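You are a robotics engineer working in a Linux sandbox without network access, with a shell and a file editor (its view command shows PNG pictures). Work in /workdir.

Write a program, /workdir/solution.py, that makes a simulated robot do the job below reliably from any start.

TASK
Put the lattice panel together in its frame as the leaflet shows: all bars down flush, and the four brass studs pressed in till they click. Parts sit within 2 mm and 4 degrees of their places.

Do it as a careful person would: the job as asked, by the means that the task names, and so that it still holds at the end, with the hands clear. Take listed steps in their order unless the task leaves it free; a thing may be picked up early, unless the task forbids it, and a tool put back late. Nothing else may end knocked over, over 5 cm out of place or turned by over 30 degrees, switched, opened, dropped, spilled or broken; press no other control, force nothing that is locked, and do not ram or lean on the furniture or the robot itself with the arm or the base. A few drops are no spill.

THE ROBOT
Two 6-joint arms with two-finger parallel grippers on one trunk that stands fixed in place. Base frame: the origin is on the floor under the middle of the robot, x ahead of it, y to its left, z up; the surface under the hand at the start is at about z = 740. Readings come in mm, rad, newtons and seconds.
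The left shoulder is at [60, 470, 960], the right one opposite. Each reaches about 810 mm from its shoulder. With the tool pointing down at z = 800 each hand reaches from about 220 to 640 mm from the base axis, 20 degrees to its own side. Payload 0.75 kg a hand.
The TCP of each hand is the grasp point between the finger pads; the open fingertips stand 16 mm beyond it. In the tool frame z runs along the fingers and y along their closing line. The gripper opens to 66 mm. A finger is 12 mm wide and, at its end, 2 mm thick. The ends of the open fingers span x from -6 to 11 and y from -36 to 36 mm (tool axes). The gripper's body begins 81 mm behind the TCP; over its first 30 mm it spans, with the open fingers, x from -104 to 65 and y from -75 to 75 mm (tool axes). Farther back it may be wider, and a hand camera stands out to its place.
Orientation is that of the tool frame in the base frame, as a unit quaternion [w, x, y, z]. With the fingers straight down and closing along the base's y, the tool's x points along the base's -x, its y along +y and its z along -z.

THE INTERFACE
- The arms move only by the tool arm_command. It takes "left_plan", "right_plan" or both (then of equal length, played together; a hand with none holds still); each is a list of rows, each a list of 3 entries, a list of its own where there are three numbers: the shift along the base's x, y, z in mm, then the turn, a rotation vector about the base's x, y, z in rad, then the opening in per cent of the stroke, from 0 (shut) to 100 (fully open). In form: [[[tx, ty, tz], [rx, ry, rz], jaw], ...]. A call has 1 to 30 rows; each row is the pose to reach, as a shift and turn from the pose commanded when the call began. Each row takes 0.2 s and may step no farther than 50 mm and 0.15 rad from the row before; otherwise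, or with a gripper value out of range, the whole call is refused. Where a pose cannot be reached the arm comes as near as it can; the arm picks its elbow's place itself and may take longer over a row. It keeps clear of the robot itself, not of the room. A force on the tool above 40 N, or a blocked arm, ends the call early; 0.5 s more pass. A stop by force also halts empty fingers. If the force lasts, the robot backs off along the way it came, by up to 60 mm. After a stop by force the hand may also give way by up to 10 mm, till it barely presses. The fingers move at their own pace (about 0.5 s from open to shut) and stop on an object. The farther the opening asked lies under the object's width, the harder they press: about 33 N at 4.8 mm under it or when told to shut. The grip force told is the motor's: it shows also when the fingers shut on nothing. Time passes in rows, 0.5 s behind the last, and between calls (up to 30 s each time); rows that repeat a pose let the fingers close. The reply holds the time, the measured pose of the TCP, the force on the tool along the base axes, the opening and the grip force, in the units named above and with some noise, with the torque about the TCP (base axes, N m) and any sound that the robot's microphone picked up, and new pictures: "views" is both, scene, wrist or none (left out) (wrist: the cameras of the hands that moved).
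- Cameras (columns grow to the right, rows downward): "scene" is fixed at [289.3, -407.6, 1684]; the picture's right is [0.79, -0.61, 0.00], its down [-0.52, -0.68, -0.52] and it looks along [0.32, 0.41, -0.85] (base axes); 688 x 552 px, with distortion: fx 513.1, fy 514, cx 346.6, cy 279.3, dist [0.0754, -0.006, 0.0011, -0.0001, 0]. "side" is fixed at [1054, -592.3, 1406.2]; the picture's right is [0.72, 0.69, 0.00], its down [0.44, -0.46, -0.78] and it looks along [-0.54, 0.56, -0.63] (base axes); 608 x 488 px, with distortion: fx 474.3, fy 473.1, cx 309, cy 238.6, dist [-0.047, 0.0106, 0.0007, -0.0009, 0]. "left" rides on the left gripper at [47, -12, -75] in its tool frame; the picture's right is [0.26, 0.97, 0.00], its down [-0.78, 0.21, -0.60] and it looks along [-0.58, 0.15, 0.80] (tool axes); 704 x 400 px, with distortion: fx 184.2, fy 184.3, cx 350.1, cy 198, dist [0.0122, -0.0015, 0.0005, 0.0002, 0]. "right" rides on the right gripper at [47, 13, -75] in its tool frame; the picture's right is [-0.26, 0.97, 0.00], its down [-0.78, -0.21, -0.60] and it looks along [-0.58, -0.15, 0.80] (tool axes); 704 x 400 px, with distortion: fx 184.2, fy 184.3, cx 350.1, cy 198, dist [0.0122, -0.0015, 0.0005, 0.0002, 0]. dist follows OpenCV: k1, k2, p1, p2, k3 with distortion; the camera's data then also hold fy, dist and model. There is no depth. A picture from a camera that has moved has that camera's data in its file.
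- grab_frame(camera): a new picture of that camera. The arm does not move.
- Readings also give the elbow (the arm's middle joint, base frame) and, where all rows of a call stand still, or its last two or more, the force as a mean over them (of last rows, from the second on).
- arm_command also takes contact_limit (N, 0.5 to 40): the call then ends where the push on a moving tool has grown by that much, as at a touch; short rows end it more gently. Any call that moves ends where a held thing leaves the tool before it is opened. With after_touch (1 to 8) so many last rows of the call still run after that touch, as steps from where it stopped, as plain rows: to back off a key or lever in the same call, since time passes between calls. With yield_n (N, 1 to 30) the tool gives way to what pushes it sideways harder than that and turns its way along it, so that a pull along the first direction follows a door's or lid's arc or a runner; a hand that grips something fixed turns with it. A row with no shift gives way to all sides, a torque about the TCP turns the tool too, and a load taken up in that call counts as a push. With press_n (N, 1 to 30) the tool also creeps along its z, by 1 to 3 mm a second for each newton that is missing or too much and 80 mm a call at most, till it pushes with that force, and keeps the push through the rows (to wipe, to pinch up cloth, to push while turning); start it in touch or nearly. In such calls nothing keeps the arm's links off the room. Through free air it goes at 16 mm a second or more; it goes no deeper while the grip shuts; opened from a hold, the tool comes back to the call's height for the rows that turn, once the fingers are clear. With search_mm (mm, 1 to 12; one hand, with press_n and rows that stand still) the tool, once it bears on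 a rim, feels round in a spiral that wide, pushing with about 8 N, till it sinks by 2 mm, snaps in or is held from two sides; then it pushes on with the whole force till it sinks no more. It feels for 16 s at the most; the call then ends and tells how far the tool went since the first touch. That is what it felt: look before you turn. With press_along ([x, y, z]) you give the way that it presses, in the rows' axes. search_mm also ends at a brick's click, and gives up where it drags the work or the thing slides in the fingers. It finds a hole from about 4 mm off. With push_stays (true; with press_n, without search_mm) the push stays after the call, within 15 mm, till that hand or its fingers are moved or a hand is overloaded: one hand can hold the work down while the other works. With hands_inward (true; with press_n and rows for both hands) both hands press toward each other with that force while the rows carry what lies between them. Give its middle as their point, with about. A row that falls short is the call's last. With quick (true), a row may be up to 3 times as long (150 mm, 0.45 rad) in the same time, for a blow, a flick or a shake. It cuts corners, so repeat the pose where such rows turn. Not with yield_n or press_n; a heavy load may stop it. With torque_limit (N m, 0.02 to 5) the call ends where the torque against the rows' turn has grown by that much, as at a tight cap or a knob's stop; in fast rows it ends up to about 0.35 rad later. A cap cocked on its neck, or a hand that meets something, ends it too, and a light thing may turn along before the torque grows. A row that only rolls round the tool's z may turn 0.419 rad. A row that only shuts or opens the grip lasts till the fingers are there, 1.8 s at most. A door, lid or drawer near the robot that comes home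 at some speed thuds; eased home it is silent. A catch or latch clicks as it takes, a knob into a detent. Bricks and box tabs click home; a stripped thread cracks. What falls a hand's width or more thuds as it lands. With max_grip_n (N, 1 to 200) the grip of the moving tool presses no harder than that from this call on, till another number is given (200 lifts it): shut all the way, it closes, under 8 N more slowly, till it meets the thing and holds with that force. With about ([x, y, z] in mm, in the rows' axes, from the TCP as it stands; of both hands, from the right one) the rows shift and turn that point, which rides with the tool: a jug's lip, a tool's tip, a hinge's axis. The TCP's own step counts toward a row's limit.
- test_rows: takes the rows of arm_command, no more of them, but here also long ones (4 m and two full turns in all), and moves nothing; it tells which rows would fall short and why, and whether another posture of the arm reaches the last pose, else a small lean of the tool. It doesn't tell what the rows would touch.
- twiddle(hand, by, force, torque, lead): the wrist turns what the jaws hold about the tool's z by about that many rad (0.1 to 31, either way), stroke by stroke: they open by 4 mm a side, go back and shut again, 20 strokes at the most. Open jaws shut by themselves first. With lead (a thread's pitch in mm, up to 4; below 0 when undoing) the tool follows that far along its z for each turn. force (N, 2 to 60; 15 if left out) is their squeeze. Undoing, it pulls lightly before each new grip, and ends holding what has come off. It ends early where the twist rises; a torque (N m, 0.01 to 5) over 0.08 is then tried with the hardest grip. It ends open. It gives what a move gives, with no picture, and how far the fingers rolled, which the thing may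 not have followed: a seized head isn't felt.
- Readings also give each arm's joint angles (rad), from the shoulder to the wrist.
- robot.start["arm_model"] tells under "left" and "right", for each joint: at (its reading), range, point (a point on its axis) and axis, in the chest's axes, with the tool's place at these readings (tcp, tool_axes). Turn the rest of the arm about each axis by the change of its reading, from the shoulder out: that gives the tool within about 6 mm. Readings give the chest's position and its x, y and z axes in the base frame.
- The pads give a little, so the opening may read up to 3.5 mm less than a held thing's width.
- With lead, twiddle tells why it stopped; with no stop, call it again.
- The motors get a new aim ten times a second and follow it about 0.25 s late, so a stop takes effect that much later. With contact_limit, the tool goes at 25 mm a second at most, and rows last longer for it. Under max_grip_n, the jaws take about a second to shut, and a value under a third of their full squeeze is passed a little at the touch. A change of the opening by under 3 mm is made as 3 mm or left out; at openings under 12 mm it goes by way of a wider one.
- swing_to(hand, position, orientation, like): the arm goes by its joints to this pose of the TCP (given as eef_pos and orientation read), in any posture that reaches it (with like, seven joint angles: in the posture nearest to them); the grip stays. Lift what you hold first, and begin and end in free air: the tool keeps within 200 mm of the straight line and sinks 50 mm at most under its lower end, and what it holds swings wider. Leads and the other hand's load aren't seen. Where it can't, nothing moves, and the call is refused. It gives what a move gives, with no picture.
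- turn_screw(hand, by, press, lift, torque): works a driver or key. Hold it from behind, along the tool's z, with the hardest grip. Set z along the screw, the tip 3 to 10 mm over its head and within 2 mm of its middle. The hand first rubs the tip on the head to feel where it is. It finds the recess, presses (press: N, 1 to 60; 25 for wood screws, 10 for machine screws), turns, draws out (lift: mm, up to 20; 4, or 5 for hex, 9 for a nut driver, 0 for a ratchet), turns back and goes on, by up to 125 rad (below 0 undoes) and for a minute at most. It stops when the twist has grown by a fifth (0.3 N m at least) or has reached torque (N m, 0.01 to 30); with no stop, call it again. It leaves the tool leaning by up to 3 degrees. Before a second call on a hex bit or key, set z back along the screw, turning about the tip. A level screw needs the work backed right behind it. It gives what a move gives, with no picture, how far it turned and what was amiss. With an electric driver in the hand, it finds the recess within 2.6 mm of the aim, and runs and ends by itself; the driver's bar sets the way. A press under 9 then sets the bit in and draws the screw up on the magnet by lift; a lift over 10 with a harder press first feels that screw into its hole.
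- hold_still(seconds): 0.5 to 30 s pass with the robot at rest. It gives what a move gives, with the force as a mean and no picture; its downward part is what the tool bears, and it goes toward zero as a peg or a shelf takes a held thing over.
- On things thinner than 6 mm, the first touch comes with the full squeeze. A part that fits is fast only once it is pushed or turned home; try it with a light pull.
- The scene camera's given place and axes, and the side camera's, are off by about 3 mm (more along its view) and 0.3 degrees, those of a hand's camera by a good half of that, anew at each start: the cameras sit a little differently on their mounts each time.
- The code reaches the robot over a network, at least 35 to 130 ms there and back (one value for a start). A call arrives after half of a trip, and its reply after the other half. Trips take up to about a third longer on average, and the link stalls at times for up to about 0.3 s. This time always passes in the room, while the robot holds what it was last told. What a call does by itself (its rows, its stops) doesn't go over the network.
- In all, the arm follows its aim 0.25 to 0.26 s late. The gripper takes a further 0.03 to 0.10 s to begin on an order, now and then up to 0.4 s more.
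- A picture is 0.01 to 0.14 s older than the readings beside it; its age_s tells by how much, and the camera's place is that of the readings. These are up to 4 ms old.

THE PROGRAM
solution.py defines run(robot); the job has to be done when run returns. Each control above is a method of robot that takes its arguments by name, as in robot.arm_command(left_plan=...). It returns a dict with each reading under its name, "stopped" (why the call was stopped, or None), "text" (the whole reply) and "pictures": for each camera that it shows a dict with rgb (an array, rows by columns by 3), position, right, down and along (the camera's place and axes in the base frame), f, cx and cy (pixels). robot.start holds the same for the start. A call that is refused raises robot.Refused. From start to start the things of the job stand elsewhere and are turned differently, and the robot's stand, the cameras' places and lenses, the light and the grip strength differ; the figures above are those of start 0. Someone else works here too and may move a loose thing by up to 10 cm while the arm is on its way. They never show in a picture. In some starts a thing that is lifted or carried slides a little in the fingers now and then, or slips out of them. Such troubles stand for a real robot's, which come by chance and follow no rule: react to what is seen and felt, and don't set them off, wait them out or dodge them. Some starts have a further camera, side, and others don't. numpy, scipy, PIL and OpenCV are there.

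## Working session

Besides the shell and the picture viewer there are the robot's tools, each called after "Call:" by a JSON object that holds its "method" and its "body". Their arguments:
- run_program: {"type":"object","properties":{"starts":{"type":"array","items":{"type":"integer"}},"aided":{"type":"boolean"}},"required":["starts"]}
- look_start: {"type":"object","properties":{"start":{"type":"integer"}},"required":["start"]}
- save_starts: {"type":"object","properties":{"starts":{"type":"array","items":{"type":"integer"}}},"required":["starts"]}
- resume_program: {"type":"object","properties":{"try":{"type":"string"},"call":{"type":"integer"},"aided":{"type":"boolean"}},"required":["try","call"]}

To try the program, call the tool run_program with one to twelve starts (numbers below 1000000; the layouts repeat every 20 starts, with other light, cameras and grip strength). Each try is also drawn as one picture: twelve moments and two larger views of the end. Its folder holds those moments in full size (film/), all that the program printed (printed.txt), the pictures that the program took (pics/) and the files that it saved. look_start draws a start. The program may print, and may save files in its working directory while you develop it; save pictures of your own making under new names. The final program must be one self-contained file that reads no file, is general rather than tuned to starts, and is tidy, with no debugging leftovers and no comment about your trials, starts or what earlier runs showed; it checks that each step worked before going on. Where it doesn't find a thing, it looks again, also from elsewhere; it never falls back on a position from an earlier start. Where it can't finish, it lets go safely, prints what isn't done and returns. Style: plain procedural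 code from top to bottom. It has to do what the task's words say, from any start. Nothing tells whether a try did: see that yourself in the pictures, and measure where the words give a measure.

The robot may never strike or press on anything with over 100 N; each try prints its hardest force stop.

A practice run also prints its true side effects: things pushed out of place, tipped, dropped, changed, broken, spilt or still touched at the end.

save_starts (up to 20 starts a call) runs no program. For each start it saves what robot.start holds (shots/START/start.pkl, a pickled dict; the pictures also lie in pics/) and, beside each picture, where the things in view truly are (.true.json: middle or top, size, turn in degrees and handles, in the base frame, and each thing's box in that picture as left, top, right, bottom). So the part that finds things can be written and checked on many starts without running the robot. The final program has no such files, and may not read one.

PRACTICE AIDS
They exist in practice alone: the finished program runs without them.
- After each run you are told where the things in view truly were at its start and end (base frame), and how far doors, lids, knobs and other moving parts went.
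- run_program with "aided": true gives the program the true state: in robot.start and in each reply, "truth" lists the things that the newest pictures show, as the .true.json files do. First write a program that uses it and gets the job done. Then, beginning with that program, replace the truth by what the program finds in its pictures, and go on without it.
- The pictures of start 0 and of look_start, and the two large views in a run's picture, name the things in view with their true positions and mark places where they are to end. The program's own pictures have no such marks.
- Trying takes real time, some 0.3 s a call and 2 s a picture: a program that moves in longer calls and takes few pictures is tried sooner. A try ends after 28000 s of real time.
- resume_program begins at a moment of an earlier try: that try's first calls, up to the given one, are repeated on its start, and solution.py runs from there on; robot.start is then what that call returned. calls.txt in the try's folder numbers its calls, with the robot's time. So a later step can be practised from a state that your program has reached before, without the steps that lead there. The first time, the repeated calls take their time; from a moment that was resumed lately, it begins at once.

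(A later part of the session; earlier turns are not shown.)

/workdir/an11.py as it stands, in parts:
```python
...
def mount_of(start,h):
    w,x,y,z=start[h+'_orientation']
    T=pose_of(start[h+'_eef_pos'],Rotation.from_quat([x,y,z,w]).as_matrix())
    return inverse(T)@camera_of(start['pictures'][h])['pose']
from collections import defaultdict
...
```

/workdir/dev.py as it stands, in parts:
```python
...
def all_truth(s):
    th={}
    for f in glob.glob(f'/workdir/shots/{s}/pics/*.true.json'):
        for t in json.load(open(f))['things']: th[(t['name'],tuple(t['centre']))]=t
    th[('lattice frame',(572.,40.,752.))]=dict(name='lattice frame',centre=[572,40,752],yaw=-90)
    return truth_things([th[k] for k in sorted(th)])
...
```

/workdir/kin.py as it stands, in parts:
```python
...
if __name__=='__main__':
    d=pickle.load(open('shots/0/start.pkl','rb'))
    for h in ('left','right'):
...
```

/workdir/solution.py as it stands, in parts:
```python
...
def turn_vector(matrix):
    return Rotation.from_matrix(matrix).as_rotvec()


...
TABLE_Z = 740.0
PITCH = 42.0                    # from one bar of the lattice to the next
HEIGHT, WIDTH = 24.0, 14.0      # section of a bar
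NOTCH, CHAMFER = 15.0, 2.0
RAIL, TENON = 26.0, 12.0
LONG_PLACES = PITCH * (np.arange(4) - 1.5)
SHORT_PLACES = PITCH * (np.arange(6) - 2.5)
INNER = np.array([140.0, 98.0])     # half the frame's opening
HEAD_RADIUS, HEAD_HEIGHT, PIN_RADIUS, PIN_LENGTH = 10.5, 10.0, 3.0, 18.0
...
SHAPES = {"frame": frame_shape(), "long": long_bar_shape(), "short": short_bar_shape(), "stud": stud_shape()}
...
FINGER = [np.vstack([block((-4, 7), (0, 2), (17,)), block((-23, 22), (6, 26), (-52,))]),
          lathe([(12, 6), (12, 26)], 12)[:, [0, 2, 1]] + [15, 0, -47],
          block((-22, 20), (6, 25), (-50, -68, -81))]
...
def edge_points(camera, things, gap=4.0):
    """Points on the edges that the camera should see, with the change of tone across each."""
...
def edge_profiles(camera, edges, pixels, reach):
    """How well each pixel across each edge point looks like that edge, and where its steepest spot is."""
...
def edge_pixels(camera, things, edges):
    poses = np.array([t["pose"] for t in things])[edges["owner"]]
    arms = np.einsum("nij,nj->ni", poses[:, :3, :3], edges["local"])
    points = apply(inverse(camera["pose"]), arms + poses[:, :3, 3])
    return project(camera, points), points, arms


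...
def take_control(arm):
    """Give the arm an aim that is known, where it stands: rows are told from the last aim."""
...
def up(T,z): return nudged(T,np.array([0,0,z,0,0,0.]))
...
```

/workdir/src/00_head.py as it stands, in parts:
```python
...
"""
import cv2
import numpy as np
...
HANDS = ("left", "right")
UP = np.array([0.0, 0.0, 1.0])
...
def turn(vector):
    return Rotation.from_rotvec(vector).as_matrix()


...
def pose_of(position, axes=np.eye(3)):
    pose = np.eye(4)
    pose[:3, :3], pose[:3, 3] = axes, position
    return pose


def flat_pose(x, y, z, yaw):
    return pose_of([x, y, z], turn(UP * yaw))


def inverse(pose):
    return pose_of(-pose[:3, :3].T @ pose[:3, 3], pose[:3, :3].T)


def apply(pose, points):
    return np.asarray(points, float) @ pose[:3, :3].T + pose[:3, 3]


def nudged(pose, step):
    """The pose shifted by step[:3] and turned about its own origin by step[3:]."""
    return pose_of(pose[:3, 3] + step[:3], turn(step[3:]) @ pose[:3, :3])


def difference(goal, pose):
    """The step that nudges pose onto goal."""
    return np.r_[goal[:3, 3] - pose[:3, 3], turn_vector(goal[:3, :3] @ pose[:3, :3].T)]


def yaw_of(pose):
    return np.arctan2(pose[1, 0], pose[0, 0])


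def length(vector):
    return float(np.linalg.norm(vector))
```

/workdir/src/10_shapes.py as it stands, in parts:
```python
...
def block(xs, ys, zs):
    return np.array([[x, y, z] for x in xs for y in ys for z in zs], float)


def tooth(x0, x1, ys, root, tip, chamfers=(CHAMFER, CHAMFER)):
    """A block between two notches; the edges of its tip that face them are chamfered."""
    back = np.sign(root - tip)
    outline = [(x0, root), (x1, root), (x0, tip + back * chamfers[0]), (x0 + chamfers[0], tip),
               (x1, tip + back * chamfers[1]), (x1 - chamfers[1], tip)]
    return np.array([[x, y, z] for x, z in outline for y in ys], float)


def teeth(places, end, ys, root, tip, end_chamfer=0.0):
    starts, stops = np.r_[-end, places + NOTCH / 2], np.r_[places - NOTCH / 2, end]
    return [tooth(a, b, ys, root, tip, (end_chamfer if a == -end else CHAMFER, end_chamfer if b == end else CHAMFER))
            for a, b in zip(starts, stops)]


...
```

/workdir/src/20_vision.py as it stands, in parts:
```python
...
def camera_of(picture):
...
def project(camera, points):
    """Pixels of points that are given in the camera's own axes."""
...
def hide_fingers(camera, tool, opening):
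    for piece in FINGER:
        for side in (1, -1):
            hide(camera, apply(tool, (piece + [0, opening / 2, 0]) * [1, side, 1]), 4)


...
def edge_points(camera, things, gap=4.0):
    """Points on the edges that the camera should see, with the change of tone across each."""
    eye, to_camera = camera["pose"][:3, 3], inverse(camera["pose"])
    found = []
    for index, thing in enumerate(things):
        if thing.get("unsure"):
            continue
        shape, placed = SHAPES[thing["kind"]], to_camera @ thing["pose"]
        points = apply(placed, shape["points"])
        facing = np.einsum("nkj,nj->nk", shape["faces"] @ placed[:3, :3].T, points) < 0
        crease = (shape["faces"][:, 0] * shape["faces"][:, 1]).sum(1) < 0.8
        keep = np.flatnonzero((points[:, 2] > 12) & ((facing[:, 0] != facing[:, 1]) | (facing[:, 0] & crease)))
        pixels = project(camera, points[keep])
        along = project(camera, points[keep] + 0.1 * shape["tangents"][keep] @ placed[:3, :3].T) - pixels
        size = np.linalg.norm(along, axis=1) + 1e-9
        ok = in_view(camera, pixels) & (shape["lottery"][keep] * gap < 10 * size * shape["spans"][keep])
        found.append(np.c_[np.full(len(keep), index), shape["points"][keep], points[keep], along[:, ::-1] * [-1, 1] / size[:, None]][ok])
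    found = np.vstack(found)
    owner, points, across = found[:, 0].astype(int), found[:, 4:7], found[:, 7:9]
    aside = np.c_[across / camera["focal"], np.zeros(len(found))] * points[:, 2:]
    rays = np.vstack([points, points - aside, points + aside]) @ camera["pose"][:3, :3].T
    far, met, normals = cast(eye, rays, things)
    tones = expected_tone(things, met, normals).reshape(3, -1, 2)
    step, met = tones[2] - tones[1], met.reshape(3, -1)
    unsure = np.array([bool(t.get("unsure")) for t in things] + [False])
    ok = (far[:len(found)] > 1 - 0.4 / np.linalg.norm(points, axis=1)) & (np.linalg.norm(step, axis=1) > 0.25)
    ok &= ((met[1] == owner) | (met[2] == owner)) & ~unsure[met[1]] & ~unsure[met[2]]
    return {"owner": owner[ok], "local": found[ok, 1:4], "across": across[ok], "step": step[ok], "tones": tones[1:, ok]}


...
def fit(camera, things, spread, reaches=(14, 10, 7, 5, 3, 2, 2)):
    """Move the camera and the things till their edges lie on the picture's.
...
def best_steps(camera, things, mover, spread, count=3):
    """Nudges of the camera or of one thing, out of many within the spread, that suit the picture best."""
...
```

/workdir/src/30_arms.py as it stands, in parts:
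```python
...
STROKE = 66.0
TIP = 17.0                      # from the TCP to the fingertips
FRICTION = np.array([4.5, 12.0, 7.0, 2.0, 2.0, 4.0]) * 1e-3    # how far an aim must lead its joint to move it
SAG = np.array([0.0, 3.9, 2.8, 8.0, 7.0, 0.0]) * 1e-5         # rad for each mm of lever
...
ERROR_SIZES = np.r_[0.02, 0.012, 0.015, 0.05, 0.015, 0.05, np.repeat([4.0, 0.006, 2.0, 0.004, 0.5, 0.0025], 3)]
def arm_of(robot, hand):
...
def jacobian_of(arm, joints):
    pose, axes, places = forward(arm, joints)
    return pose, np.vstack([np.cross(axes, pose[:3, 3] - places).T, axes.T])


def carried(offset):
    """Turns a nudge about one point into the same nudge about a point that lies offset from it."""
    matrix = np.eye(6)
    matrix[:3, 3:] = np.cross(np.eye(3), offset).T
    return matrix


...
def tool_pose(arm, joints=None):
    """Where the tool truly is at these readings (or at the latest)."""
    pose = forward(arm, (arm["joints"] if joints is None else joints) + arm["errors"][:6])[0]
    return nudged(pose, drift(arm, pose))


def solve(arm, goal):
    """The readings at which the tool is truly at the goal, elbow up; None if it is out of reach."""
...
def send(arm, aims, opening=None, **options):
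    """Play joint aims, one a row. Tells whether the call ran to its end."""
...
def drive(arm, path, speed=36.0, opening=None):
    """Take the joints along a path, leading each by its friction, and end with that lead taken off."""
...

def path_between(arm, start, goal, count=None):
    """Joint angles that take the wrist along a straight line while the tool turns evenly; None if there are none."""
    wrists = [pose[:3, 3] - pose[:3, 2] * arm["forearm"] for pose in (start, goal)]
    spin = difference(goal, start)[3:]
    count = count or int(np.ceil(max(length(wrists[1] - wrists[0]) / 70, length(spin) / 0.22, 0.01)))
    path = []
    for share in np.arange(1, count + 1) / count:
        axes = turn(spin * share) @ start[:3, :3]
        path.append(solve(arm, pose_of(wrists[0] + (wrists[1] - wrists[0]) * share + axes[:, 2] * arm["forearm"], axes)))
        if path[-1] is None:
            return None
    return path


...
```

```bash
cd /workdir; python3 - <<'E'
import json,glob
names={}
for f in glob.glob('shots/0/pics/*.true.json')+glob.glob('shots/5/pics/*.true.json'):
    j=json.load(open(f))
    for t in j['things']: names[t['name']]=t
    k=[x for x in j if x!='things']
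for n,t in names.items(): print(n,{a:b for a,b in t.items() if a!='name'})
print(k)
exec(open('dev.py').read())
s=pickle.load(open('shots/0/start.pkl','rb'))
class R: start=s
for h in HANDS:
    a=arm_of(R,h);print(h,a['range'].round(2).tolist(),a['forearm'],length(a['points'][2]-a['points'][1]),length(a['points'][4]-a['points'][2]))
# top-down mosaics
ims=[]
for st,cam in ((0,'side'),(5,'scene')):
    s=pickle.load(open(f'shots/{st}/start.pkl','rb'));c=camera_of(s['pictures'][cam])
    X,Y=np.meshgrid(np.arange(1100,100,-2.),np.arange(750,-650,-2.),indexing='ij')
    P=np.stack([X,Y,X*0+740],-1);px=project(c,apply(inverse(c['pose']),P))
    im=np.ascontiguousarray(cv2.remap(s['pictures'][cam]['rgb'],px[...,0].astype('f'),px[...,1].astype('f'),1)[:,:,::-1])
    for x in range(200,1100,100): cv2.putText(im,str(x),(0,(1100-x)//2),0,.4,(0,255,255));cv2.line(im,(0,(1100-x)//2),(700,(1100-x)//2),(0,120,120),1)
    for y in range(-600,800,200): cv2.putText(im,str(y),((750-y)//2,495),0,.4,(0,255,255))
    ims.append(im)
cv2.imwrite('/tmp/top.png',np.hstack(ims))
E
```

```text
long teak bar {'centre': [648.0, -321.0, 752.0], 'size': [304.0, 14.0, 24.0], 'yaw': 2.0, 'tilt': 0, 'foot_top_z': [740.0, 764.0]}
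short ash bar {'centre': [709.0, 424.0, 752.0], 'size': [220.0, 14.0, 24.0], 'yaw': -89.0, 'tilt': 0, 'foot_top_z': [740.0, 764.0], 'box': [370, 247, 422, 261]}
brass stud {'centre': [665.0, -380.0, 758.0], 'size': [21.0, 21.0, 28.0], 'yaw': -90.0, 'tilt': 0, 'foot_top_z': [744.0, 772.0]}
lattice frame {'centre': [572.0, 40.0, 752.0], 'size': [332.0, 248.0, 24.0], 'yaw': -90.0, 'tilt': 0, 'foot_top_z': [740.0, 764.0], 'box': [174, 134, 358, 249]}
['time_s']
left [[-3.05, 3.05], [-1.82, 1.22], [0.03, 3.11], [-3.05, 3.05], [-1.83, 2.2], [-3.05, 3.05]] 199.7409822745448 305.8548348481679 299.9938332699524
right [[-3.05, 3.05], [-1.82, 1.22], [0.03, 3.11], [-3.05, 3.05], [-1.83, 2.2], [-3.05, 3.05]] 199.73695201439298 305.8601641273345 300.06889208979993
```

View /tmp/top.png

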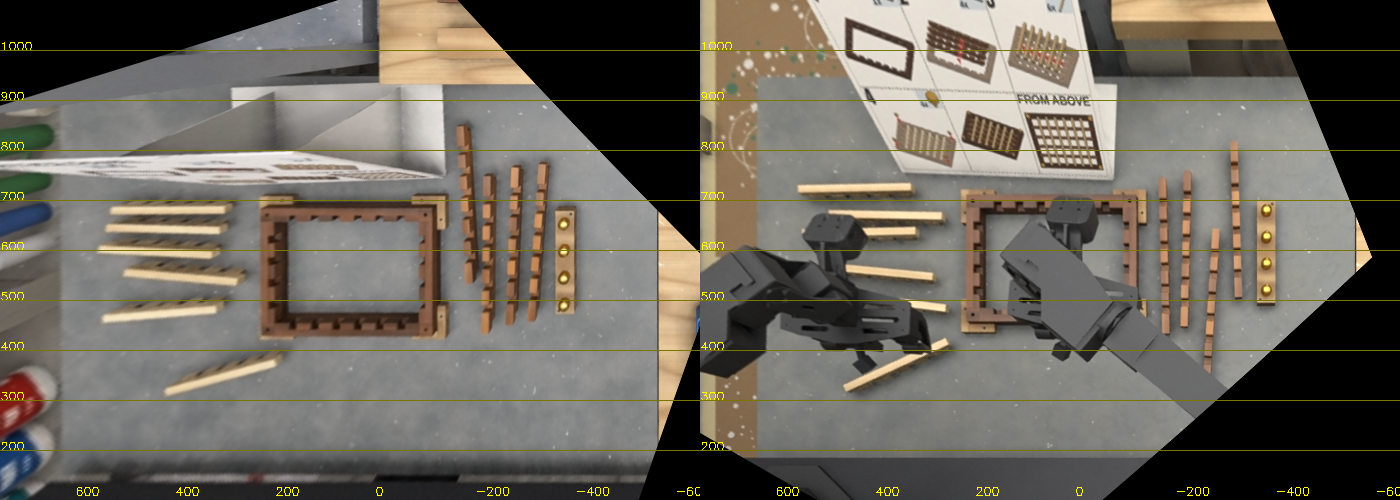

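```bash
cd /workdir; python3 - <<'E'
import re
p='src/30_arms.py';s=open(p).read()
s=s.replace("FRICTION = np.array([4.5, 12.0, 7.0, 2.0, 2.0, 4.0]) * 1e-3","FRICTION = np.array([5.0, 14.5, 8.5, 3.0, 2.5, 5.0]) * 1e-3")
a=s.index("def path_between")
s=s[:a]+'''def path_between(arm, start, goal):
    """Joint angles that take the wrist along a straight line while the tool turns evenly; None if there are none."""
    wrists = [pose[:3, 3] - pose[:3, 2] * arm["forearm"] for pose in (start, goal)]
    spin = difference(goal, start)[3:]
    count = int(np.ceil(max(length(wrists[1] - wrists[0]) / 70, length(spin) / 0.22, 0.01)))
    path = []
    for share in np.arange(1, count + 1) / count:
        axes = turn(spin * share) @ start[:3, :3]
        path.append(solve(arm, pose_of(wrists[0] + (wrists[1] - wrists[0]) * share + axes[:, 2] * arm["forearm"], axes)))
        if path[-1] is None:
            return None
    return path


def path_through(arm, goals):
    path = [arm["joints"]]
    for start, goal in zip([tool_pose(arm)] + goals, goals):
        leg = path_between(arm, start, goal)
        if leg is None:
            return None
        path += leg
    return path[1:] if np.abs(np.diff(path, axis=0)).max() < 1.2 else None


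def move(arm, *goals, speed=36.0, opening=None):
    path = path_through(arm, list(goals))
    return path is not None and drive(arm, path, speed, opening)


def settle(arm, goal, place, limits, reach=0.0):
    """Bring the tool to its goal, till the points reach away from place along its x are within limits along its axes."""
    ends, joints = apply(place, [[reach, 0, 0], [-reach, 0, 0]]), solve(arm, goal)
    for tries_left in range(5, -1, -1):
        miss = (apply(tool_pose(arm) @ inverse(goal), ends) - ends) @ place[:3, :3]
        if np.all(np.abs(miss) < limits) or joints is None or not tries_left:
            return np.all(np.abs(miss) < 2 * np.array(limits))
        drive(arm, [joints])
        arm["lag"] += 0.4 * (arm["joints"] - joints).clip(-0.01, 0.01)


def grip(arm, opening):
    return send(arm, [arm["aim"]] * 2, opening)
'''
open(p,'w').write(s)
p='src/00_head.py';s=open(p).read()
s=s.replace('''def difference(''','''def raised(pose, height):
    return pose_of(pose[:3, 3] + UP * height, pose[:3, :3])


def difference(''')
open(p,'w').write(s)
p='src/20_vision.py';s=open(p).read()
s=s.replace('''        if thing.get("unsure"):
            continue
''','''        if thing.get("unsure") or thing.get("backdrop"):
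            continue
''')
s=s.replace("    found = []\n    for index, thing in enumerate(things):\n        if thing.get(\"unsure\")","    found = [np.zeros((0, 9))]\n    for index, thing in enumerate(things):\n        if thing.get(\"unsure\")")
open(p,'w').write(s)
E
cat > src/40_look.py <<'E'


# ---------------------------------------------------------------- looking

def spread_in(axes, sizes):
    return (np.kron(np.eye(2), axes) * sizes)[:, np.flatnonzero(sizes)]


def spread_of(thing):
    """The ways in which a thing may lie off its believed pose."""
    if thing["state"] == "held":
        lever = -thing["pose"][:3, :3] @ thing["hold"]["pads"]
        return carried(lever) @ spread_in(tool_pose(thing["arm"])[:3, :3], (2, 0.3, 2, 0.003, 0.02, 0.003))
    sizes = {"fixed": (0, 0, 0, 0, 0, 0), "loose": (2, 2, 0, 0, 0, 0.015), "home": (0.4, 0.4, 0, 0, 0, 0.002)}
    return spread_in(turn(UP * yaw_of(thing["pose"])), sizes[thing["state"]])


def squared(grip, hold):
    """A thing's pose in the tool's axes, once the pads have centred it and turned it flat to themselves."""
    across, pads = grip[:3, :3] @ hold["across"], apply(grip, hold["pads"]) * [1, 0, 1]
    spin = np.cross(across, [0, np.sign(across[1]), 0])
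    axes = turn(spin * np.arcsin(length(spin)) / (length(spin) + 1e-12)) @ grip[:3, :3]
    return pose_of(pads - axes @ hold["pads"], axes)


def look(arm, things):
    """Take a picture with the arm's camera; learn from it where the arm and the things in view are."""
    camera = camera_of(arm["robot"].grab_frame(camera=arm["hand"])["pictures"][arm["hand"]])
    errors, doubt = arm["errors"], arm["doubt"]
    errors[18:], doubt[18:], doubt[:, 18:] = 0, 0, 0
    doubt[18:, 18:] = np.diag(ERROR_SIZES[18:] ** 2)
    tool = tool_pose(arm)
    camera["pose"] = expected = tool @ nudged(arm["mount"], errors[12:18])
    hide_fingers(camera, tool, arm["gap"])
    at_camera = carried(expected[:3, 3] - tool[:3, 3])
    effect = np.hstack([at_camera @ jacobian_of(arm, arm["joints"] + errors[:6])[1], carried(expected[:3, 3] - arm["points"][1]),
                        np.kron(np.eye(2), tool[:3, :3]), at_camera])
    prior = effect @ doubt @ effect.T
    spread = np.linalg.cholesky(prior)
    for thing in things:
        thing["held"] = thing["state"] == "held"
        if thing["held"]:
            thing["pose"] = tool @ squared(thing["grip"], thing["hold"])
        thing.update(spread=spread_of(thing), seen=0, match=0.0)
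    best = None
    for step in ([np.zeros(6)] if np.trace(prior[3:, 3:]) < 0.012 ** 2 else best_steps(camera, things, camera, spread)):
        trial = dict(camera, pose=nudged(expected, step)), [dict(thing) for thing in things]
        fit(*trial, spread, (10, 7, 5, 3, 2, 2))
        best = trial if best is None or trial[0]["match"] > best[0]["match"] else best
        if best[0]["match"] > 0.6:
            break
    camera, found = best
    if camera["match"] > 0.45:
        gain = doubt @ effect.T @ np.linalg.inv(prior)
        errors += gain @ difference(camera["pose"], expected)
        doubt += gain @ (camera["doubt"] - prior) @ gain.T
    else:
        camera["pose"] = expected
    for thing, now in zip(things, found):
        thing.update(seen=now["seen"], match=now["match"])
        if camera["match"] > 0.45 and now["seen"] > 15 and now["match"] > 0.45:
            thing["pose"] = now["pose"]
            if thing["held"]:
                thing["grip"] = inverse(tool_pose(arm)) @ now["pose"]
    return camera


def refit(camera, things, thing, guesses, spread, reaches=(7, 5, 3, 2, 2)):
    """A copy of the thing, fitted to the picture from the best of the guessed poses."""
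    backdrop = [dict(other, backdrop=True, spread=np.zeros((6, 0)), held=False) for other in things if other is not thing]
    trials = [dict(thing, pose=guess, spread=spread, unsure=False, held=False) for guess in guesses]
    for trial in trials:
        fit(dict(camera), [trial] + backdrop, np.zeros((6, 0)), reaches)
    return max(trials, key=lambda trial: trial["match"] * trial["seen"] / (trial["seen"] + 20))
E
cat > src/50_plan.py <<'E'


# ---------------------------------------------------------------- planning

HALF_LENGTH = {"long": INNER[0] + TENON, "short": INNER[1] + TENON, "stud": 0.0}
HOVER = 55.0                    # how high a part is carried over its place
RELEASE = 4.0                   # how high over its seat a bar is let go
X, Y = np.eye(3)[:2]


def hand_pose(tip, heading, lean, roll=0.0):
    """The tool with its fingertips at tip; they point down, ahead by lean and to the left by roll."""
    axes = turn(UP * heading) @ turn(X * roll) @ turn(-Y * lean) @ np.diag([-1.0, 1.0, -1.0])
    return pose_of(tip - TIP * axes[:, 2], axes)


def hand_points(opening):
    """Points along the fingers and round the gripper's body, in the tool's axes."""
    share = (np.linspace(0, 1, 18) ** 1.6)[:, None, None]
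    finger = (FINGER[0][:4] * (1 - share) + FINGER[0][4:] * share).reshape(-1, 3) + [0, opening / 2, 0]
    return np.vstack([finger, finger * [1, -1, 1], block((-104, -20, 65), (-75, 0, 75), (-81,)), block((60,), (-25, 25), (-66,))])


def outline_points(kind):
    shape = SHAPES[kind]
    low, high = shape["low"].min(0), shape["high"].max(0)
    return block(np.linspace(low[0], high[0], 2 + int(high[0] / 6)), (low[1], high[1]), (low[2], high[2]))


def clearance(points, things):
    """The least distance from the points to any of the things."""
    least = 50.0
    for thing in things:
        shape, local = SHAPES[thing["kind"]], apply(inverse(thing["pose"]), points)
        local = local[np.all((local > shape["low"].min(0) - least) & (local < shape["high"].max(0) + least), axis=1), None]
        if len(local):
            least = min(least, np.linalg.norm(np.maximum(shape["low"] - local, local - shape["high"]).clip(0), axis=2).min())
    return least


def side_holds(rolls):
    """Holds across a bar, deep on one of its teeth. A rolled hand tips the bar over to itself as it shuts."""
    holds = []
    for k, heading, lean, roll in product(range(-2, 3), (0, np.pi), np.radians(range(0, 41, 5)), np.radians(rolls)):
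        ahead, c, s = np.cos(heading), np.cos(roll), abs(np.sin(roll))
        middle = X * (PITCH * k + ahead * (2 + 10 * np.sin(lean)))
        tip, opening = middle + UP * (3 - HEIGHT / 2 + 7 * np.sin(lean)), 25.0
        take = pose = hand_pose(tip, heading, lean)
        if roll:
            side = Y * ahead * np.sign(roll)
            normal = side * c + UP * s
            lower = middle - side * (WIDTH / 2 + 2) + UP * (3 - HEIGHT / 2 + 2 * s + 7 * np.sin(lean) * c)
            opening = WIDTH / 2 * c + HEIGHT / 2 * s + 3 - lower @ normal
            take = hand_pose(lower + normal * opening / 2, heading, lean, roll)
            pose = hand_pose(tip + UP * 10 * s, heading, lean)
        holds.append({"take": take, "pose": pose, "opening": opening, "width": WIDTH, "across": Y, "pads": X * PITCH * k,
                      "cost": 0.25 * k * k + max(0, k * ahead) + ((lean - 0.3) / 0.35) ** 2 + (roll / 0.25) ** 2 + 2 * bool(roll)})
    return holds


def tooth_holds():
    """Holds along a long bar, with a finger in the notch on either side of a tooth."""
    holds = []
    for k, heading, lean in product(range(-2, 3), (np.pi / 2, -np.pi / 2), np.radians(range(10, 41, 5))):
        pose = hand_pose(X * PITCH * k + Y * np.sin(heading) * (1 + 7 * np.cos(lean)) + UP * (1.5 + 7 * np.sin(lean)), heading, lean)
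        holds.append({"take": pose, "pose": pose, "opening": PITCH - NOTCH + 6, "width": PITCH - NOTCH, "across": X,
                      "pads": X * PITCH * k + UP * 6, "cost": 3 + 0.4 * k * k + ((lean - 0.3) / 0.35) ** 2})
    return holds


HOLDS = {"long": side_holds([0]) + tooth_holds(), "short": side_holds([0])}
ROLLED_HOLDS = side_holds([-35, -25, -15, 15, 25, 35])


def strain(arm, tool, things, opening):
    """What it costs to work at this pose of the tool: little when it is well in reach and clear of the things."""
    shoulder = arm["points"][1] + arm["errors"][6:9]
    stretch = max(length(tool[:3, 3] + UP * rise - tool[:3, 2] * arm["forearm"] - shoulder) for rise in (0, HOVER))
    joints = solve(arm, tool) if stretch < 597 else None
    if joints is None or joints[4] < 0.3 or abs(joints[5]) > 2.6:
        return np.inf
    room = clearance(apply(tool, hand_points(opening)), things)
    return np.inf if room < 1 else (max(0, stretch - 555) / 15) ** 2 + max(0, 5 - room) + 6 * max(0, 0.6 - joints[4]) + 0.1 * joints[5] ** 2


def best_carry(arms, things, part, places, holds):
    """The cheapest way for one hand to take the part to one of the places: (cost, arm, hold, place)."""
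    others = [thing for thing in things if thing is not part]
    best = (np.inf, None, None, None)
    for hold, arm in product(sorted(holds, key=lambda hold: hold["cost"]), arms):
        if hold["cost"] < best[0]:
            cost = hold["cost"] + strain(arm, part["pose"] @ hold["take"], others, hold["opening"])
            for extra, place in places:
                if cost + extra < best[0]:
                    total = cost + extra + strain(arm, raised(place, RELEASE) @ hold["pose"], others, hold["width"] + 7)
                    best = (total, arm, hold, place) if total < best[0] else best
    return best


def both_ways(place, cost=0.0):
    return [(cost, place), (cost, place @ flat_pose(0, 0, 0, np.pi))]


def relay_places(things, part):
    """Free places for a bar on the table, between the robot and the frame."""
    frame, others = things[0]["pose"], [thing for thing in things if thing is not part]
    places = [frame @ flat_pose(x, -INNER[1] - RAIL - gap, 0, 0) for gap in (55, 90, 125, 160) for x in (0, 50, -50, 100)]
    return [place for place in places if clearance(apply(place, outline_points(part["kind"])), others) > 22]


def plan_carry(arms, things, part, slot):
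    """The next carry on a part's way to its slot, straight there or to a relay: (cost, arm, hold, place, last)."""
    holds = HOLDS[part["kind"]]
    best = best_carry(arms, things, part, both_ways(slot), holds) + (True,)
    if best[0] > 12:
        others, onward = [thing for thing in things if thing is not part], []
        for place in relay_places(things, part)[:4]:
            onward += both_ways(place, 6 + best_carry(arms, others, dict(part, pose=place), both_ways(slot), holds)[0])
        relay = best_carry(arms, things, part, onward, holds + ROLLED_HOLDS) + (False,)
        best = relay if relay[0] < best[0] else best
    return best


def withdrawn(arm, tool, rise, back):
    toward = (arm["points"][1] - tool[:3, 3]) * [1, 0.5, 0]
    return pose_of(tool[:3, 3] + UP * rise + toward * back / length(toward), tool[:3, :3])


def travel(arm, things, goal, opening=None, first=()):
    """Go to a pose over the table with the hand and its load above the parts and in front of the leaflet."""
    points = np.vstack([hand_points(STROKE)] + [apply(t["grip"], outline_points(t["kind"])) for t in things if t["state"] == "held"])
    to_frame = inverse(things[0]["pose"])

    def overstep(tool):
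        x, y, z = apply(to_frame @ tool, points).T
        return np.array([HEIGHT + 8 - z.min(), np.max((y - INNER[1] - RAIL - 20 - 0.35 * z) - 2 * (np.abs(x) - 290).clip(0))])

    first = list(first)
    start = first[-1] if first else tool_pose(arm)
    allowed = np.max([overstep(start), overstep(goal), [0, 0]], axis=0) + 3
    arm["lag"] *= 0.5
    for rise, back in ((0, 0), (0, 50), (25, 15), (25, 80), (55, 40), (55, 130), (90, 90), (90, 200)):
        vias = [withdrawn(arm, pose, rise, back) for pose in (start, goal)] if rise or back else []
        path = path_through(arm, first + vias + [goal])
        skip = len(path_through(arm, first) or []) if first else 0
        if path and all(np.all(overstep(tool_pose(arm, joints)) < allowed) for joints in path[skip:]):
            return drive(arm, path, opening=opening)
    return False


def park(arm, things):
    """Fold the arm away to its own side."""
    shoulder = arm["points"][1]
    rest = hand_pose([shoulder[0] + 190, 0.95 * shoulder[1], TABLE_Z + 170], 0.0, 0.0)
    return length(difference(tool_pose(arm), rest)[:3]) < 30 or travel(arm, things, rest)
E
sed -i 's/^import cv2$/from itertools import product\n\nimport cv2/' src/00_head.py
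cat > t2.py <<'E'
exec(open('dev.py').read())
def desc(h):
    T=h['take'];z=T[:3,2]
    return '%s k=%d lean=%.0f head=%.0f'%('tooth' if h['across'][0] else 'side',round(h['pads'][0]/42),np.degrees(np.arccos(-h['pose'][2,2])),np.degrees(np.arctan2(-h['pose'][1,0],-h['pose'][0,0])))+(' roll=%.0f'%np.degrees(np.arcsin(T[2,1])) if abs(T[2,1])>.01 else '')
for st in map(int,sys.argv[1:]):
    s=pickle.load(open(f'shots/{st}/start.pkl','rb'))
    class R: start=s
    arms=[arm_of(R,h) for h in HANDS]
    th=all_truth(st);th=[t for t in th if t['kind']=='frame']+[t for t in th if t['kind']!='frame']
    for t in th:t['state']='loose'
    F=th[0]['pose']
    slots=[('long',F@flat_pose(0,y,0,0)) for y in LONG_PLACES]+[('short',F@flat_pose(SHORT_PLACES[i],0,0,np.pi/2)) for i in (3,2,1,0,4,5)]
    print('start',st,[sum(t['kind']==k for t in th) for k in ('long','short','stud')])
    for kind,slot in slots:
        t0=time.time()
        c=[t for t in th if t['kind']==kind and t['state']=='loose']
        if not c: continue
        c.sort(key=lambda t:t['pose'][0,3] if kind=='short' else -t['pose'][1,3]);bar=c[0]
        for _ in range(3):
            cost,arm,hold,place,last=plan_carry(arms,th,bar,slot)
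            if arm is None: print('  NO PLAN',kind,bar['pose'][:2,3],np.degrees(yaw_of(bar['pose'])));break
            print('  %s %s %4.0f -> %s %s %s cost %.1f  %.1fs'%(kind,bar['pose'][:2,3],np.degrees(yaw_of(bar['pose'])),place[:2,3],arm['hand'],desc(hold),cost,time.time()-t0))
            bar['pose']=place
            if last:break
        bar['state']='home';bar['pose']=slot
E
python3 t2.py 0 5
```

```text
start 0 [4, 6, 4]
  long [ 702. -189.]    3 -> [509.  40.] right side k=-2 lean=25 head=-0 cost 1.9  0.0s
  long [ 606. -230.]   -1 -> [551.  40.] right side k=-2 lean=40 head=-0 cost 5.8  0.1s
  long [ 622. -280.]   -2 -> [393. -60.] right side k=0 lean=15 head=-0 cost 11.3  0.8s
  long [393. -60.]   90 -> [593.  40.] left tooth k=1 lean=40 head=-90 cost 5.2  1.0s
  long [ 629. -328.]   -4 -> [393. -60.] right side k=0 lean=15 head=-0 cost 12.7  0.8s
  long [393. -60.]   90 -> [635.  40.] left tooth k=2 lean=40 head=-90 cost 6.6  1.0s
  short [369. 285.]  -75 -> [572.  19.] left side k=-2 lean=25 head=-0 cost 7.3  0.1s
  short [491. 403.]  -85 -> [572.  61.] left side k=-2 lean=15 head=-0 cost 3.7  0.1s
  short [563. 361.]  -95 -> [572. 103.] left side k=-2 lean=5 head=-0 cost 2.6  0.1s
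  short [612. 410.]  -93 -> [572. 145.] left side k=-1 lean=10 head=-0 cost 2.0  0.1s
  short [656. 396.]  -91 -> [393.  90.] left side k=0 lean=15 head=-0 roll=15 cost 15.2  0.5s
  short [393.  90.]  -90 -> [572. -23.] right side k=2 lean=25 head=180 cost 5.7  0.6s
  short [692. 386.]  -90 -> [393. -10.] left side k=0 lean=15 head=-0 roll=25 cost 14.7  0.5s
  short [393. -10.]  -90 -> [572. -65.] right side k=2 lean=10 head=180 cost 3.2  0.6s
start 5 [4, 6, 4]
  long [ 577. -180.]    1 -> [509.  40.] right side k=-2 lean=25 head=-0 cost 2.4  0.0s
  long [ 591. -223.]   -1 -> [551.  40.] right side k=-2 lean=40 head=-0 cost 5.7  0.1s
  long [ 477. -272.]   -4 -> [593.  40.] right tooth k=2 lean=40 head=90 cost 10.5  0.1s
  long [ 648. -321.]    2 -> [393. -60.] right side k=0 lean=20 head=-0 cost 12.7  0.8s
  long [393. -60.]   90 -> [635.  40.] left tooth k=2 lean=40 head=-90 cost 6.6  0.9s
  short [363. 344.]  -65 -> [572.  19.] left side k=-2 lean=25 head=-0 cost 7.5  0.0s
  short [488. 355.]  -97 -> [572.  61.] left side k=-2 lean=15 head=-0 cost 3.7  0.1s
  short [546. 381.]  -95 -> [572. 103.] left side k=-2 lean=5 head=-0 cost 2.6  0.1s
  short [623. 415.]  -89 -> [572. 145.] left side k=-1 lean=10 head=-0 cost 2.3  0.1s
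  short [656. 364.]  -91 -> [393.  90.] left side k=0 lean=15 head=-0 roll=15 cost 15.2  0.5s
  short [393.  90.]  -90 -> [572. -23.] right side k=2 lean=25 head=180 cost 5.7  0.6s
  short [709. 424.]  -89 -> [393.  40.] left side k=0 lean=10 head=-0 roll=25 cost 15.0  0.4s
  short [393.  40.]  -90 -> [572. -65.] right side k=2 lean=10 head=180 cost 3.2  0.5s
```

```bash
cd /workdir; sed -i 's/max(0, stretch - 555) \/ 15/max(0, stretch - 568) \/ 13/' src/50_plan.py
cat > src/60_bars.py <<'E'


# ---------------------------------------------------------------- taking and placing

def take(arm, things, part, hold):
    """Pick the part up. Tells whether it is now in the hand."""
    if not travel(arm, things, raised(part["pose"] @ hold["take"], HOVER), hold["opening"]):
        return False
    look(arm, things)
    if part["match"] < 0.45:
        return False
    place, goal = part["pose"], part["pose"] @ hold["take"]
    above = raised(goal @ pose_of([0, 0, -8]), 16)
    move(arm, above, speed=25)
    settle(arm, above, place, (3, 1.2, 3))
    move(arm, goal, speed=15)
    settle(arm, goal, place, (1.5, 1.0, 1.2))
    grip(arm, 0)
    if abs(arm["gap"] - hold["width"] + 0.9) > 1.5:
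        return False
    part.update(state="held", arm=arm, hold=hold, grip=inverse(hold["pose"]) @ inverse(tool_pose(arm)) @ goal)
    move(arm, raised(tool_pose(arm), 20), speed=12)
    return True


def carry(arm, things, part, place):
    """Bring the held part over the place and see how it sits in the fingers."""
    lifted = raised(tool_pose(arm), HOVER - 20)
    if not travel(arm, things, raised(place, HOVER) @ inverse(part["grip"]), first=[lifted]):
        return False
    look(arm, things)
    return arm["gap"] > 4


def let_go(arm, things, part, pose):
    """Open the hand a little and draw it straight up."""
    grip(arm, part["hold"]["width"] + 7)
    part.update(state="loose", pose=pose)
    move(arm, raised(tool_pose(arm), 25), raised(tool_pose(arm), HOVER), speed=14)


def put_down(arm, things, part, place):
    in_hand = inverse(part["grip"])
    move(arm, raised(place, 12) @ in_hand, speed=20)
    settle(arm, raised(place, 12) @ in_hand, place, (4, 4, 3), HALF_LENGTH[part["kind"]])
    move(arm, raised(place, -1) @ in_hand, speed=6)
    let_go(arm, things, part, place)
    look(arm, things)


def slanted(slot, half, heights, shift=0.0):
    """A bar over its slot with its two ends (at -half and at half) at these heights, shifted along itself."""
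    return slot @ pose_of([shift, 0, np.mean(heights)], turn(Y * np.arcsin((heights[0] - heights[1]) / (2 * half))))


def end_heights(pose, slot, half):
    return apply(inverse(slot) @ pose, [[-half, 0, 0], [half, 0, 0]])[:, 2]


def seat(arm, things, bar, slot):
    """Dip the bar's far end into its pocket, slide it against the pocket's back and lower the near end."""
    half = HALF_LENGTH[bar["kind"]]
    far = 1 if bar["hold"]["pads"][0] + 20 * bar["hold"]["pose"][0, 0] < 0 else -1

    def goal(near_height, far_height, shift):
        return slanted(slot, half, (near_height, far_height)[::far], far * shift) @ inverse(bar["grip"])

    move(arm, goal(27, 18, -2), speed=16)
    settle(arm, goal(27, 18, -2), slot, (2.0, 0.9, 2.5), half)
    look(arm, things)
    settle(arm, goal(27, 18, -2), slot, (1.5, 0.9, 2.5), half)
    for stage in ([goal(17, 6, -2)], [goal(17, 6, 3)], [goal(7, 5, 3), goal(RELEASE - 1, RELEASE - 1, 0)]):
        move(arm, *stage, speed=4)
        look(arm, things)
    return end_heights(bar["pose"], slot, half)
E
cat > devtail.py <<'E'
import pickle as _pickle, time as _time
np.set_printoptions(linewidth=220,suppress=True,precision=1)
def tr(*a):
    with open('trace.txt','a') as f: print(*a,file=f)
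class Rec:
    def __init__(s,robot): s.r=robot;s.start=robot.start;s.Refused=robot.Refused;s.n=0;s.t=0
    def __getattr__(s,n):
        def f(**k):
            r=getattr(s.r,n)(**k);s.n+=1;s.t=r.get('t',s.t)
            if r.get('stopped'): tr('   STOPPED call',s.n,r['stopped'])
            import re
            m=re.search(r'[^\n]*(sound|click|thud)[^\n]*',r.get('text',''))
            if m: tr('   SOUND call',s.n,m.group(0)[:200])
            return r
        return f
def truth_things(L):
    out=[]
    for t in L:
        k={'long teak bar':'long','short ash bar':'short','brass stud':'stud','lattice frame':'frame'}.get(t['name'])
        if k:
            c=list(t['centre']); 
            if k=='stud': c[2]+=14-HEAD_HEIGHT
            out.append(dict(kind=k,pose=flat_pose(*c,np.radians(t['yaw'])),tilt=t.get('tilt')))
    return out
def overlay(camera,things,sc=1,gap=3.0):
    im=np.clip(camera['image']*140,0,255)[:,:,::-1].astype(np.uint8).copy()
    im[camera['hidden'],0]=np.minimum(im[camera['hidden'],0],215)+40
    im=cv2.resize(im,None,fx=sc,fy=sc,interpolation=cv2.INTER_CUBIC)
    e=edge_points(camera,things,gap)
    if len(e['owner']):
        px=edge_pixels(camera,things,e)[0]; s,x=edge_profiles(camera,e,px,2)
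        ok=((s>.3)&(np.abs(x)<1)).any(1)
        for p,o in zip(px,ok):
            cv2.circle(im,tuple((((p+.5)*sc-.5)*8).round().astype(int).tolist()),6,(0,255,0) if o else (255,0,255),-1,cv2.LINE_AA,3)
    return im
def rel(A,B):
    d=inverse(B)@A;return 'p %s r %s'%(d[:3,3].round(1),(turn_vector(d[:3,:3])*1000).round(0))
def plain(things): return [{k:v for k,v in t.items() if k!='arm'} for t in things]
FOCUS={}
_look=look
def look(arm,things,*a,**k):
    b=tool_pose(arm);before=_pickle.dumps(dict(arm={k:v for k,v in arm.items() if k not in('robot','reply')},things=plain(things)))
    c=_look(arm,things,*a,**k);d=difference(tool_pose(arm),b);n=arm['robot'].n
    s='  look %d %s m%.2f/%d shift %.1f %.0f'%(n,arm['hand'][0],c['match'],c['seen'],length(d[:3]),length(d[3:])*1000)
    for t in things:
        if t['state']=='held': s+=' held m%.2f/%d grip %s'%(t['match'],t['seen'],rel(inverse(t['grip']),t['hold']['pose']))
    if FOCUS:
        t=FOCUS['part'];P=FOCUS['place'];h=HALF_LENGTH[t['kind']];e=apply(inverse(P)@t['pose'],[[-h,0,0],[h,0,0]])
        s+=' | m%.2f/%d x %.1f y %s z %s'%(t['match'],t['seen'],e[:,0].mean(),e[:,1],e[:,2])
    tr(s,'F',arm['force'])
    _pickle.dump(dict(before=before,pose=c['pose'],things=plain(things),gap=arm['gap'],tool=tool_pose(arm),hand=arm['hand']),open('look_%03d.pkl'%n,'wb'))
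    return c
_settle=settle
def settle(arm,goal,place,limits,reach=0.0):
    n=arm['robot'].n;r=_settle(arm,goal,place,limits,reach);ends=apply(place,[[reach,0,0],[-reach,0,0]])
    miss=(apply(tool_pose(arm)@inverse(goal),ends)-ends)@place[:3,:3]
    tr('  settle',arm['robot'].n-n,r,miss.ravel());return r
def start_things(robot):
    th=truth_things(robot.start['truth'])
    th=[dict(kind='frame',pose=flat_pose(572,40,752,-np.pi/2))]+[t for t in th if t['kind']!='frame']
    for t in th: t['state']='fixed' if t['kind']=='frame' else 'loose'
    return th
def truth_now(robot):
    return truth_things(robot.grab_frame(camera='scene').get('truth',[])+robot.grab_frame(camera='side').get('truth',[]))
def truth_of(robot,part,cam='scene'):
    L=[t for t in truth_things(robot.grab_frame(camera=cam).get('truth',[])) if t['kind']==part['kind']]
    if not L: return None
    t=min(L,key=lambda t:length(t['pose'][:3,3]-part['pose'][:3,3]));tr('  TRUTH',t['pose'][:3,3],'yaw %.0f'%np.degrees(yaw_of(t['pose'])),'tilt',t['tilt']);return t
def desc(h):
    T=h['take'];z=T[:3,2]
    return '%s k=%d lean=%.0f head=%.0f'%('tooth' if h['across'][0] else 'side',round(h['pads'][0]/42),np.degrees(np.arccos(-h['pose'][2,2])),np.degrees(np.arctan2(-h['pose'][1,0],-h['pose'][0,0])))+(' roll=%.0f'%np.degrees(np.arcsin(T[2,1])) if abs(T[2,1])>.01 else '')
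DRV=[]
_drive=drive
def drive(arm,path,*a,**k):
    before=arm['joints'].copy();r=_drive(arm,path,*a,**k)
    DRV.append(dict(h=arm['hand'],before=before,path=np.array(path),after=arm['joints'].copy(),lag=arm['lag'].copy(),ok=r,aim=arm['aim'].copy(),n=arm['robot'].n));return r
def save_all(): _pickle.dump(DRV,open('drv.pkl','wb'))
def tool(p,yaw,lean,roll=0):
    d=np.radians
    return pose_of(p,turn([0,0,d(yaw)])@turn([d(roll),0,0])@turn([0,-d(lean),0])@np.diag([-1.,1,-1]))
E
cat > exp11.py <<'E'
def calibrate(a,things):
    s=1 if a['hand']=='left' else -1
    for T in (tool([450,150*s,900],-30*s,10),tool([509,50+94*s,840],-90*s,25),tool([520,50+200*s,840],-10*s,25)):
        tr('travel',travel(a,things,T,32));look(a,things)
def run(robot):
    robot=Rec(robot)
    try:
        things=start_things(robot);F=things[0]['pose']
        arms=[arm_of(robot,h) for h in HANDS]
        for a in arms: take_control(a);park(a,things)
        for a in arms:
            calibrate(a,things)
            if a is arms[0]: park(a,things)
        slots=[('long',F@flat_pose(0,y,0,0)) for y in LONG_PLACES]+[('short',F@flat_pose(SHORT_PLACES[i],0,0,np.pi/2)) for i in (3,2,1,0,4,5)]
        for kind,slot in slots:
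            c=[t for t in things if t['kind']==kind and t['state']=='loose']
            if not c: continue
            c.sort(key=lambda t:t['pose'][0,3] if kind=='short' else -t['pose'][1,3]);bar=c[0]
            for _ in range(4):
                cost,arm,hold,place,last=plan_carry(arms,things,bar,slot)
                if arm is None: tr('NO PLAN');return
                tr('CARRY call',robot.n,'t %.0f'%robot.t,kind,bar['pose'][:2,3],'->',place[:2,3],arm['hand'],desc(hold),'cost %.1f'%cost)
                for a in arms:
                    if a is not arm: park(a,things)
                FOCUS.update(part=bar,place=bar['pose'])
                if not take(arm,things,bar,hold):
                    tr('take failed gap',arm['gap']);grip(arm,hold['opening']);move(arm,raised(tool_pose(arm),50))
                    t=truth_of(robot,bar)
                    if t is None or t['tilt']: return
                    bar['pose']=t['pose'];continue
                FOCUS.update(place=place);tr('  gap',arm['gap'])
                if not carry(arm,things,bar,place): tr('carry failed',arm['gap']);truth_of(robot,bar);return
                if not last: put_down(arm,things,bar,place);truth_of(robot,bar);continue
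                seat(arm,things,bar,place);let_go(arm,things,bar,place);bar['state']='home';look(arm,things)
                t=truth_of(robot,bar,arm['hand'])
                if t is None or t['pose'][2,3]>754: tr('NOT SEATED');return
                break
    finally: save_all()
E
cat > mk.sh <<'E'
#!/bin/sh
cat /workdir/src/[0-8]*.py /workdir/devtail.py /workdir/$1 > /workdir/solution.py && python3 -m pyflakes /workdir/solution.py 2>/dev/null | head; python3 -c "import ast;ast.parse(open('/workdir/solution.py').read())"
E
chmod +x mk.sh; ./mk.sh exp11.py
```

```text
(no output)
```

Call:
{"method": "run_program", "body": {"starts": [1], "aided": true}}

```text
start 1: the program ran to its end; ended at 108 s after 73 calls; force stops 0; side effects: none; picture: runs/014_start1/film.png
truly, at the start (base frame, mm): long teak bar middle [537.0, -182.0, 752.0], turned -2.0 degrees; long teak bar middle [616.0, -230.0, 752.0], turned -4.0 degrees; long teak bar middle [568.0, -280.0, 752.0], turned -3.0 degrees; long teak bar middle [611.0, -327.0, 752.0], turned 3.0 degrees; short ash bar middle [385.0, 338.0, 752.0], turned -121.0 degrees; short ash bar middle [513.0, 415.0, 752.0], turned -84.0 degrees; short ash bar middle [573.0, 403.0, 752.0], turned -89.0 degrees; short ash bar middle [610.0, 363.0, 752.0], turned -91.0 degrees; short ash bar middle [647.0, 366.0, 752.0], turned -88.0 degrees; short ash bar middle [710.0, 386.0, 752.0], turned -103.0 degrees; brass stud middle [509.0, -380.0, 758.0], turned -90.0 degrees; brass stud middle [561.0, -380.0, 758.0], turned -90.0 degrees; brass stud middle [613.0, -380.0, 758.0], turned -90.0 degrees; brass stud middle [665.0, -380.0, 758.0], turned -90.0 degrees; lattice frame middle [572.0, 40.0,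 752.0], turned -90.0 degrees
truly, at the end (base frame, mm): long teak bar middle [509.0, 40.0, 752.0], turned 90.0 degrees; long teak bar middle [552.0, 40.0, 758.0], turned 90.0 degrees; long teak bar middle [568.0, -280.0, 752.0], turned -3.0 degrees; long teak bar middle [611.0, -327.0, 752.0], turned 3.0 degrees; short ash bar middle [385.0, 338.0, 752.0], turned -121.0 degrees; short ash bar middle [513.0, 415.0, 752.0], turned -84.0 degrees; short ash bar middle [573.0, 403.0, 752.0], turned -89.0 degrees; short ash bar middle [610.0, 363.0, 752.0], turned -91.0 degrees; short ash bar middle [647.0, 366.0, 752.0], turned -88.0 degrees; short ash bar middle [710.0, 386.0, 752.0], turned -103.0 degrees; brass stud middle [509.0, -380.0, 758.0], turned -90.0 degrees; brass stud middle [561.0, -380.0, 758.0], turned -90.0 degrees; brass stud middle [613.0, -380.0, 758.0], turned -90.0 degrees; brass stud middle [665.0, -380.0, 758.0], turned -90.0 degrees; lattice frame middle [572.0, 40.0, 752.0], turned -90.0 degrees; leaflet middle [841.0, 40.0, 873.0], turned -90.0 degrees
```

```bash
cd /workdir; cat runs/014_start1/trace.txt | cut -c1-230
```

```text
travel True
  look 6 l m0.77/1356 shift 3.9 54 F [-3.3  2.2 -1.1]
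travel True
  look 8 l m0.85/977 shift 2.7 3 F [-3.3  0.9 -0.8]
travel True
  look 10 l m0.88/1143 shift 0.7 0 F [ 1.4 -0.4 -1.4]
travel True
  look 13 r m0.81/1366 shift 1.5 19 F [0.3 0.6 0.1]
travel True
  look 15 r m0.88/734 shift 1.1 5 F [-5.4 -3.9 -0.1]
travel True
  look 17 r m0.81/1442 shift 0.3 2 F [-2.2 -1.4 -0.5]
CARRY call 17 t 36 long [ 536.9 -181.8] -> [509.  40.] right side k=-2 lean=20 head=-0 cost 1.8
  look 19 r m0.80/1107 shift 0.6 3 | m0.75/335 x -0.1 y [ 0.1 -0.5] z [0. 0.] F [ 3.   1.  -0.8]
  settle 1 True [-0.3  0.8 -1.  -0.3  0.8 -1. ]
  settle 1 True [ 0.4 -0.9 -0.1  0.4 -0.9 -0.1]
  gap 13.2
  look 27 r m0.85/823 shift 0.2 0 held m0.75/178 grip p [-0.6  0.1  0.4] r [-0. -0.  4.] | m0.75/178 x -1.8 y [-0.   1.7] z [56.2 55.8] F [-9.8 -8.1  1.2]
  settle 1 True [-0.2  0.2 -1.1 -0.2  0.4 -0.8]
  look 30 r m0.84/787 shift 0.2 1 held m0.74/158 grip p [-0.7  0.   0.4] r [ 0. -1.  3.] | m0.74/158 x -2.4 y [0.2 0.2] z [26.2 17. ] F [-1.2 -0.3 -1.3]
  settle 0 True [-0.4  0.2 -1.  -0.4  0.2 -0.8]
  look 32 r m0.81/774 shift 0.4 1 held m0.73/154 grip p [-0.9 -0.1  0.7] r [0. 1. 2.] | m0.73/154 x -3.7 y [ 0.4 -0.3] z [16.3  3.8] F [-8.2 -7.  -0.2]
  look 34 r m0.82/768 shift 0.8 1 held m0.71/158 grip p [-1.  -0.   0.6] r [ 0. -0.  2.] | m0.71/158 x -0.3 y [-0.8 -1. ] z [15.2  2.9] F [ 5.8  4.3 -0.8]
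  look 36 r m0.83/700 shift 0.1 1 held m0.71/171 grip p [-0.9 -0.1  0.7] r [-0. -4. -0.] | m0.71/171 x -0.5 y [ 0.5 -0.3] z [2.2 0.7] F [ 1.1  2.  -1.4]
  look 39 r m0.79/978 shift 0.7 1 | m0.72/252 x -0.2 y [ 0.2 -0.1] z [0. 0.] F [11.2  9.3 -2.5]
  TRUTH [509.  40. 752.] yaw 90 tilt 0
CARRY call 40 t 63 long [ 616.3 -229.8] -> [551.  40.] right side k=-2 lean=40 head=-0 cost 4.0
  look 42 r m0.78/1245 shift 0.6 2 | m0.72/248 x 0.0 y [-0.5 -0.3] z [0. 0.] F [-1.9 -0.3 -1. ]
  settle 4 True [-1.5 -0.7 -2.  -1.5 -0.7 -2. ]
  settle 0 True [ 0.4 -0.8 -0.7  0.4 -0.8 -0.7]
  gap 13.2
  look 52 r m0.79/926 shift 0.5 1 held m0.49/138 grip p [ 0.5  0.4 -1. ] r [  1. -14.   2.] | m0.49/138 x -0.8 y [-0.7  1.3] z [54.3 49.4] F [-9.3 -5.5 -1.3]
  settle 4 True [-1.2  0.8 -2.2 -1.1 -0.2 -0.2]
  look 58 r m0.84/904 shift 0.5 2 held m0.49/139 grip p [-0.4  0.4  0. ] r [  1. -13.   2.] | m0.49/139 x -4.2 y [-0.8  0.8] z [26.9 16.4] F [-3.9 -3.1 -1.4]
  settle 5 True [-1.6  0.4 -4.4 -1.5  1.5 -3.2]
  look 65 r m0.87/835 shift 0.3 1 held m0.61/137 grip p [-1.6  0.2  1.7] r [  0. -15.   1.] | m0.61/137 x -3.1 y [-0.2  0. ] z [20.3  8.6] F [-5.7 -2.4  0.8]
  look 67 r m0.88/853 shift 0.2 1 held m0.64/138 grip p [-1.6  0.3  1.8] r [  1. -17.   2.] | m0.64/138 x 0.2 y [-2.8 -1.6] z [23.6 11.8] F [ 1.8  0.4 -0.2]
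  look 69 r m0.84/801 shift 0.3 2 held m0.55/132 grip p [-1.6  0.4  2.1] r [  3. -41.   2.] | m0.55/132 x -0.5 y [-2. -1.] z [12.3  6.7] F [-7.1 -4.1  1.8]
  look 72 r m0.72/1006 shift 0.5 2 | m0.22/225 x 0.0 y [0. 0.] z [0. 0.] F [-6.3 -2.8 -1.3]
  TRUTH [552.  40. 758.] yaw 90 tilt 3
NOT SEATED
```

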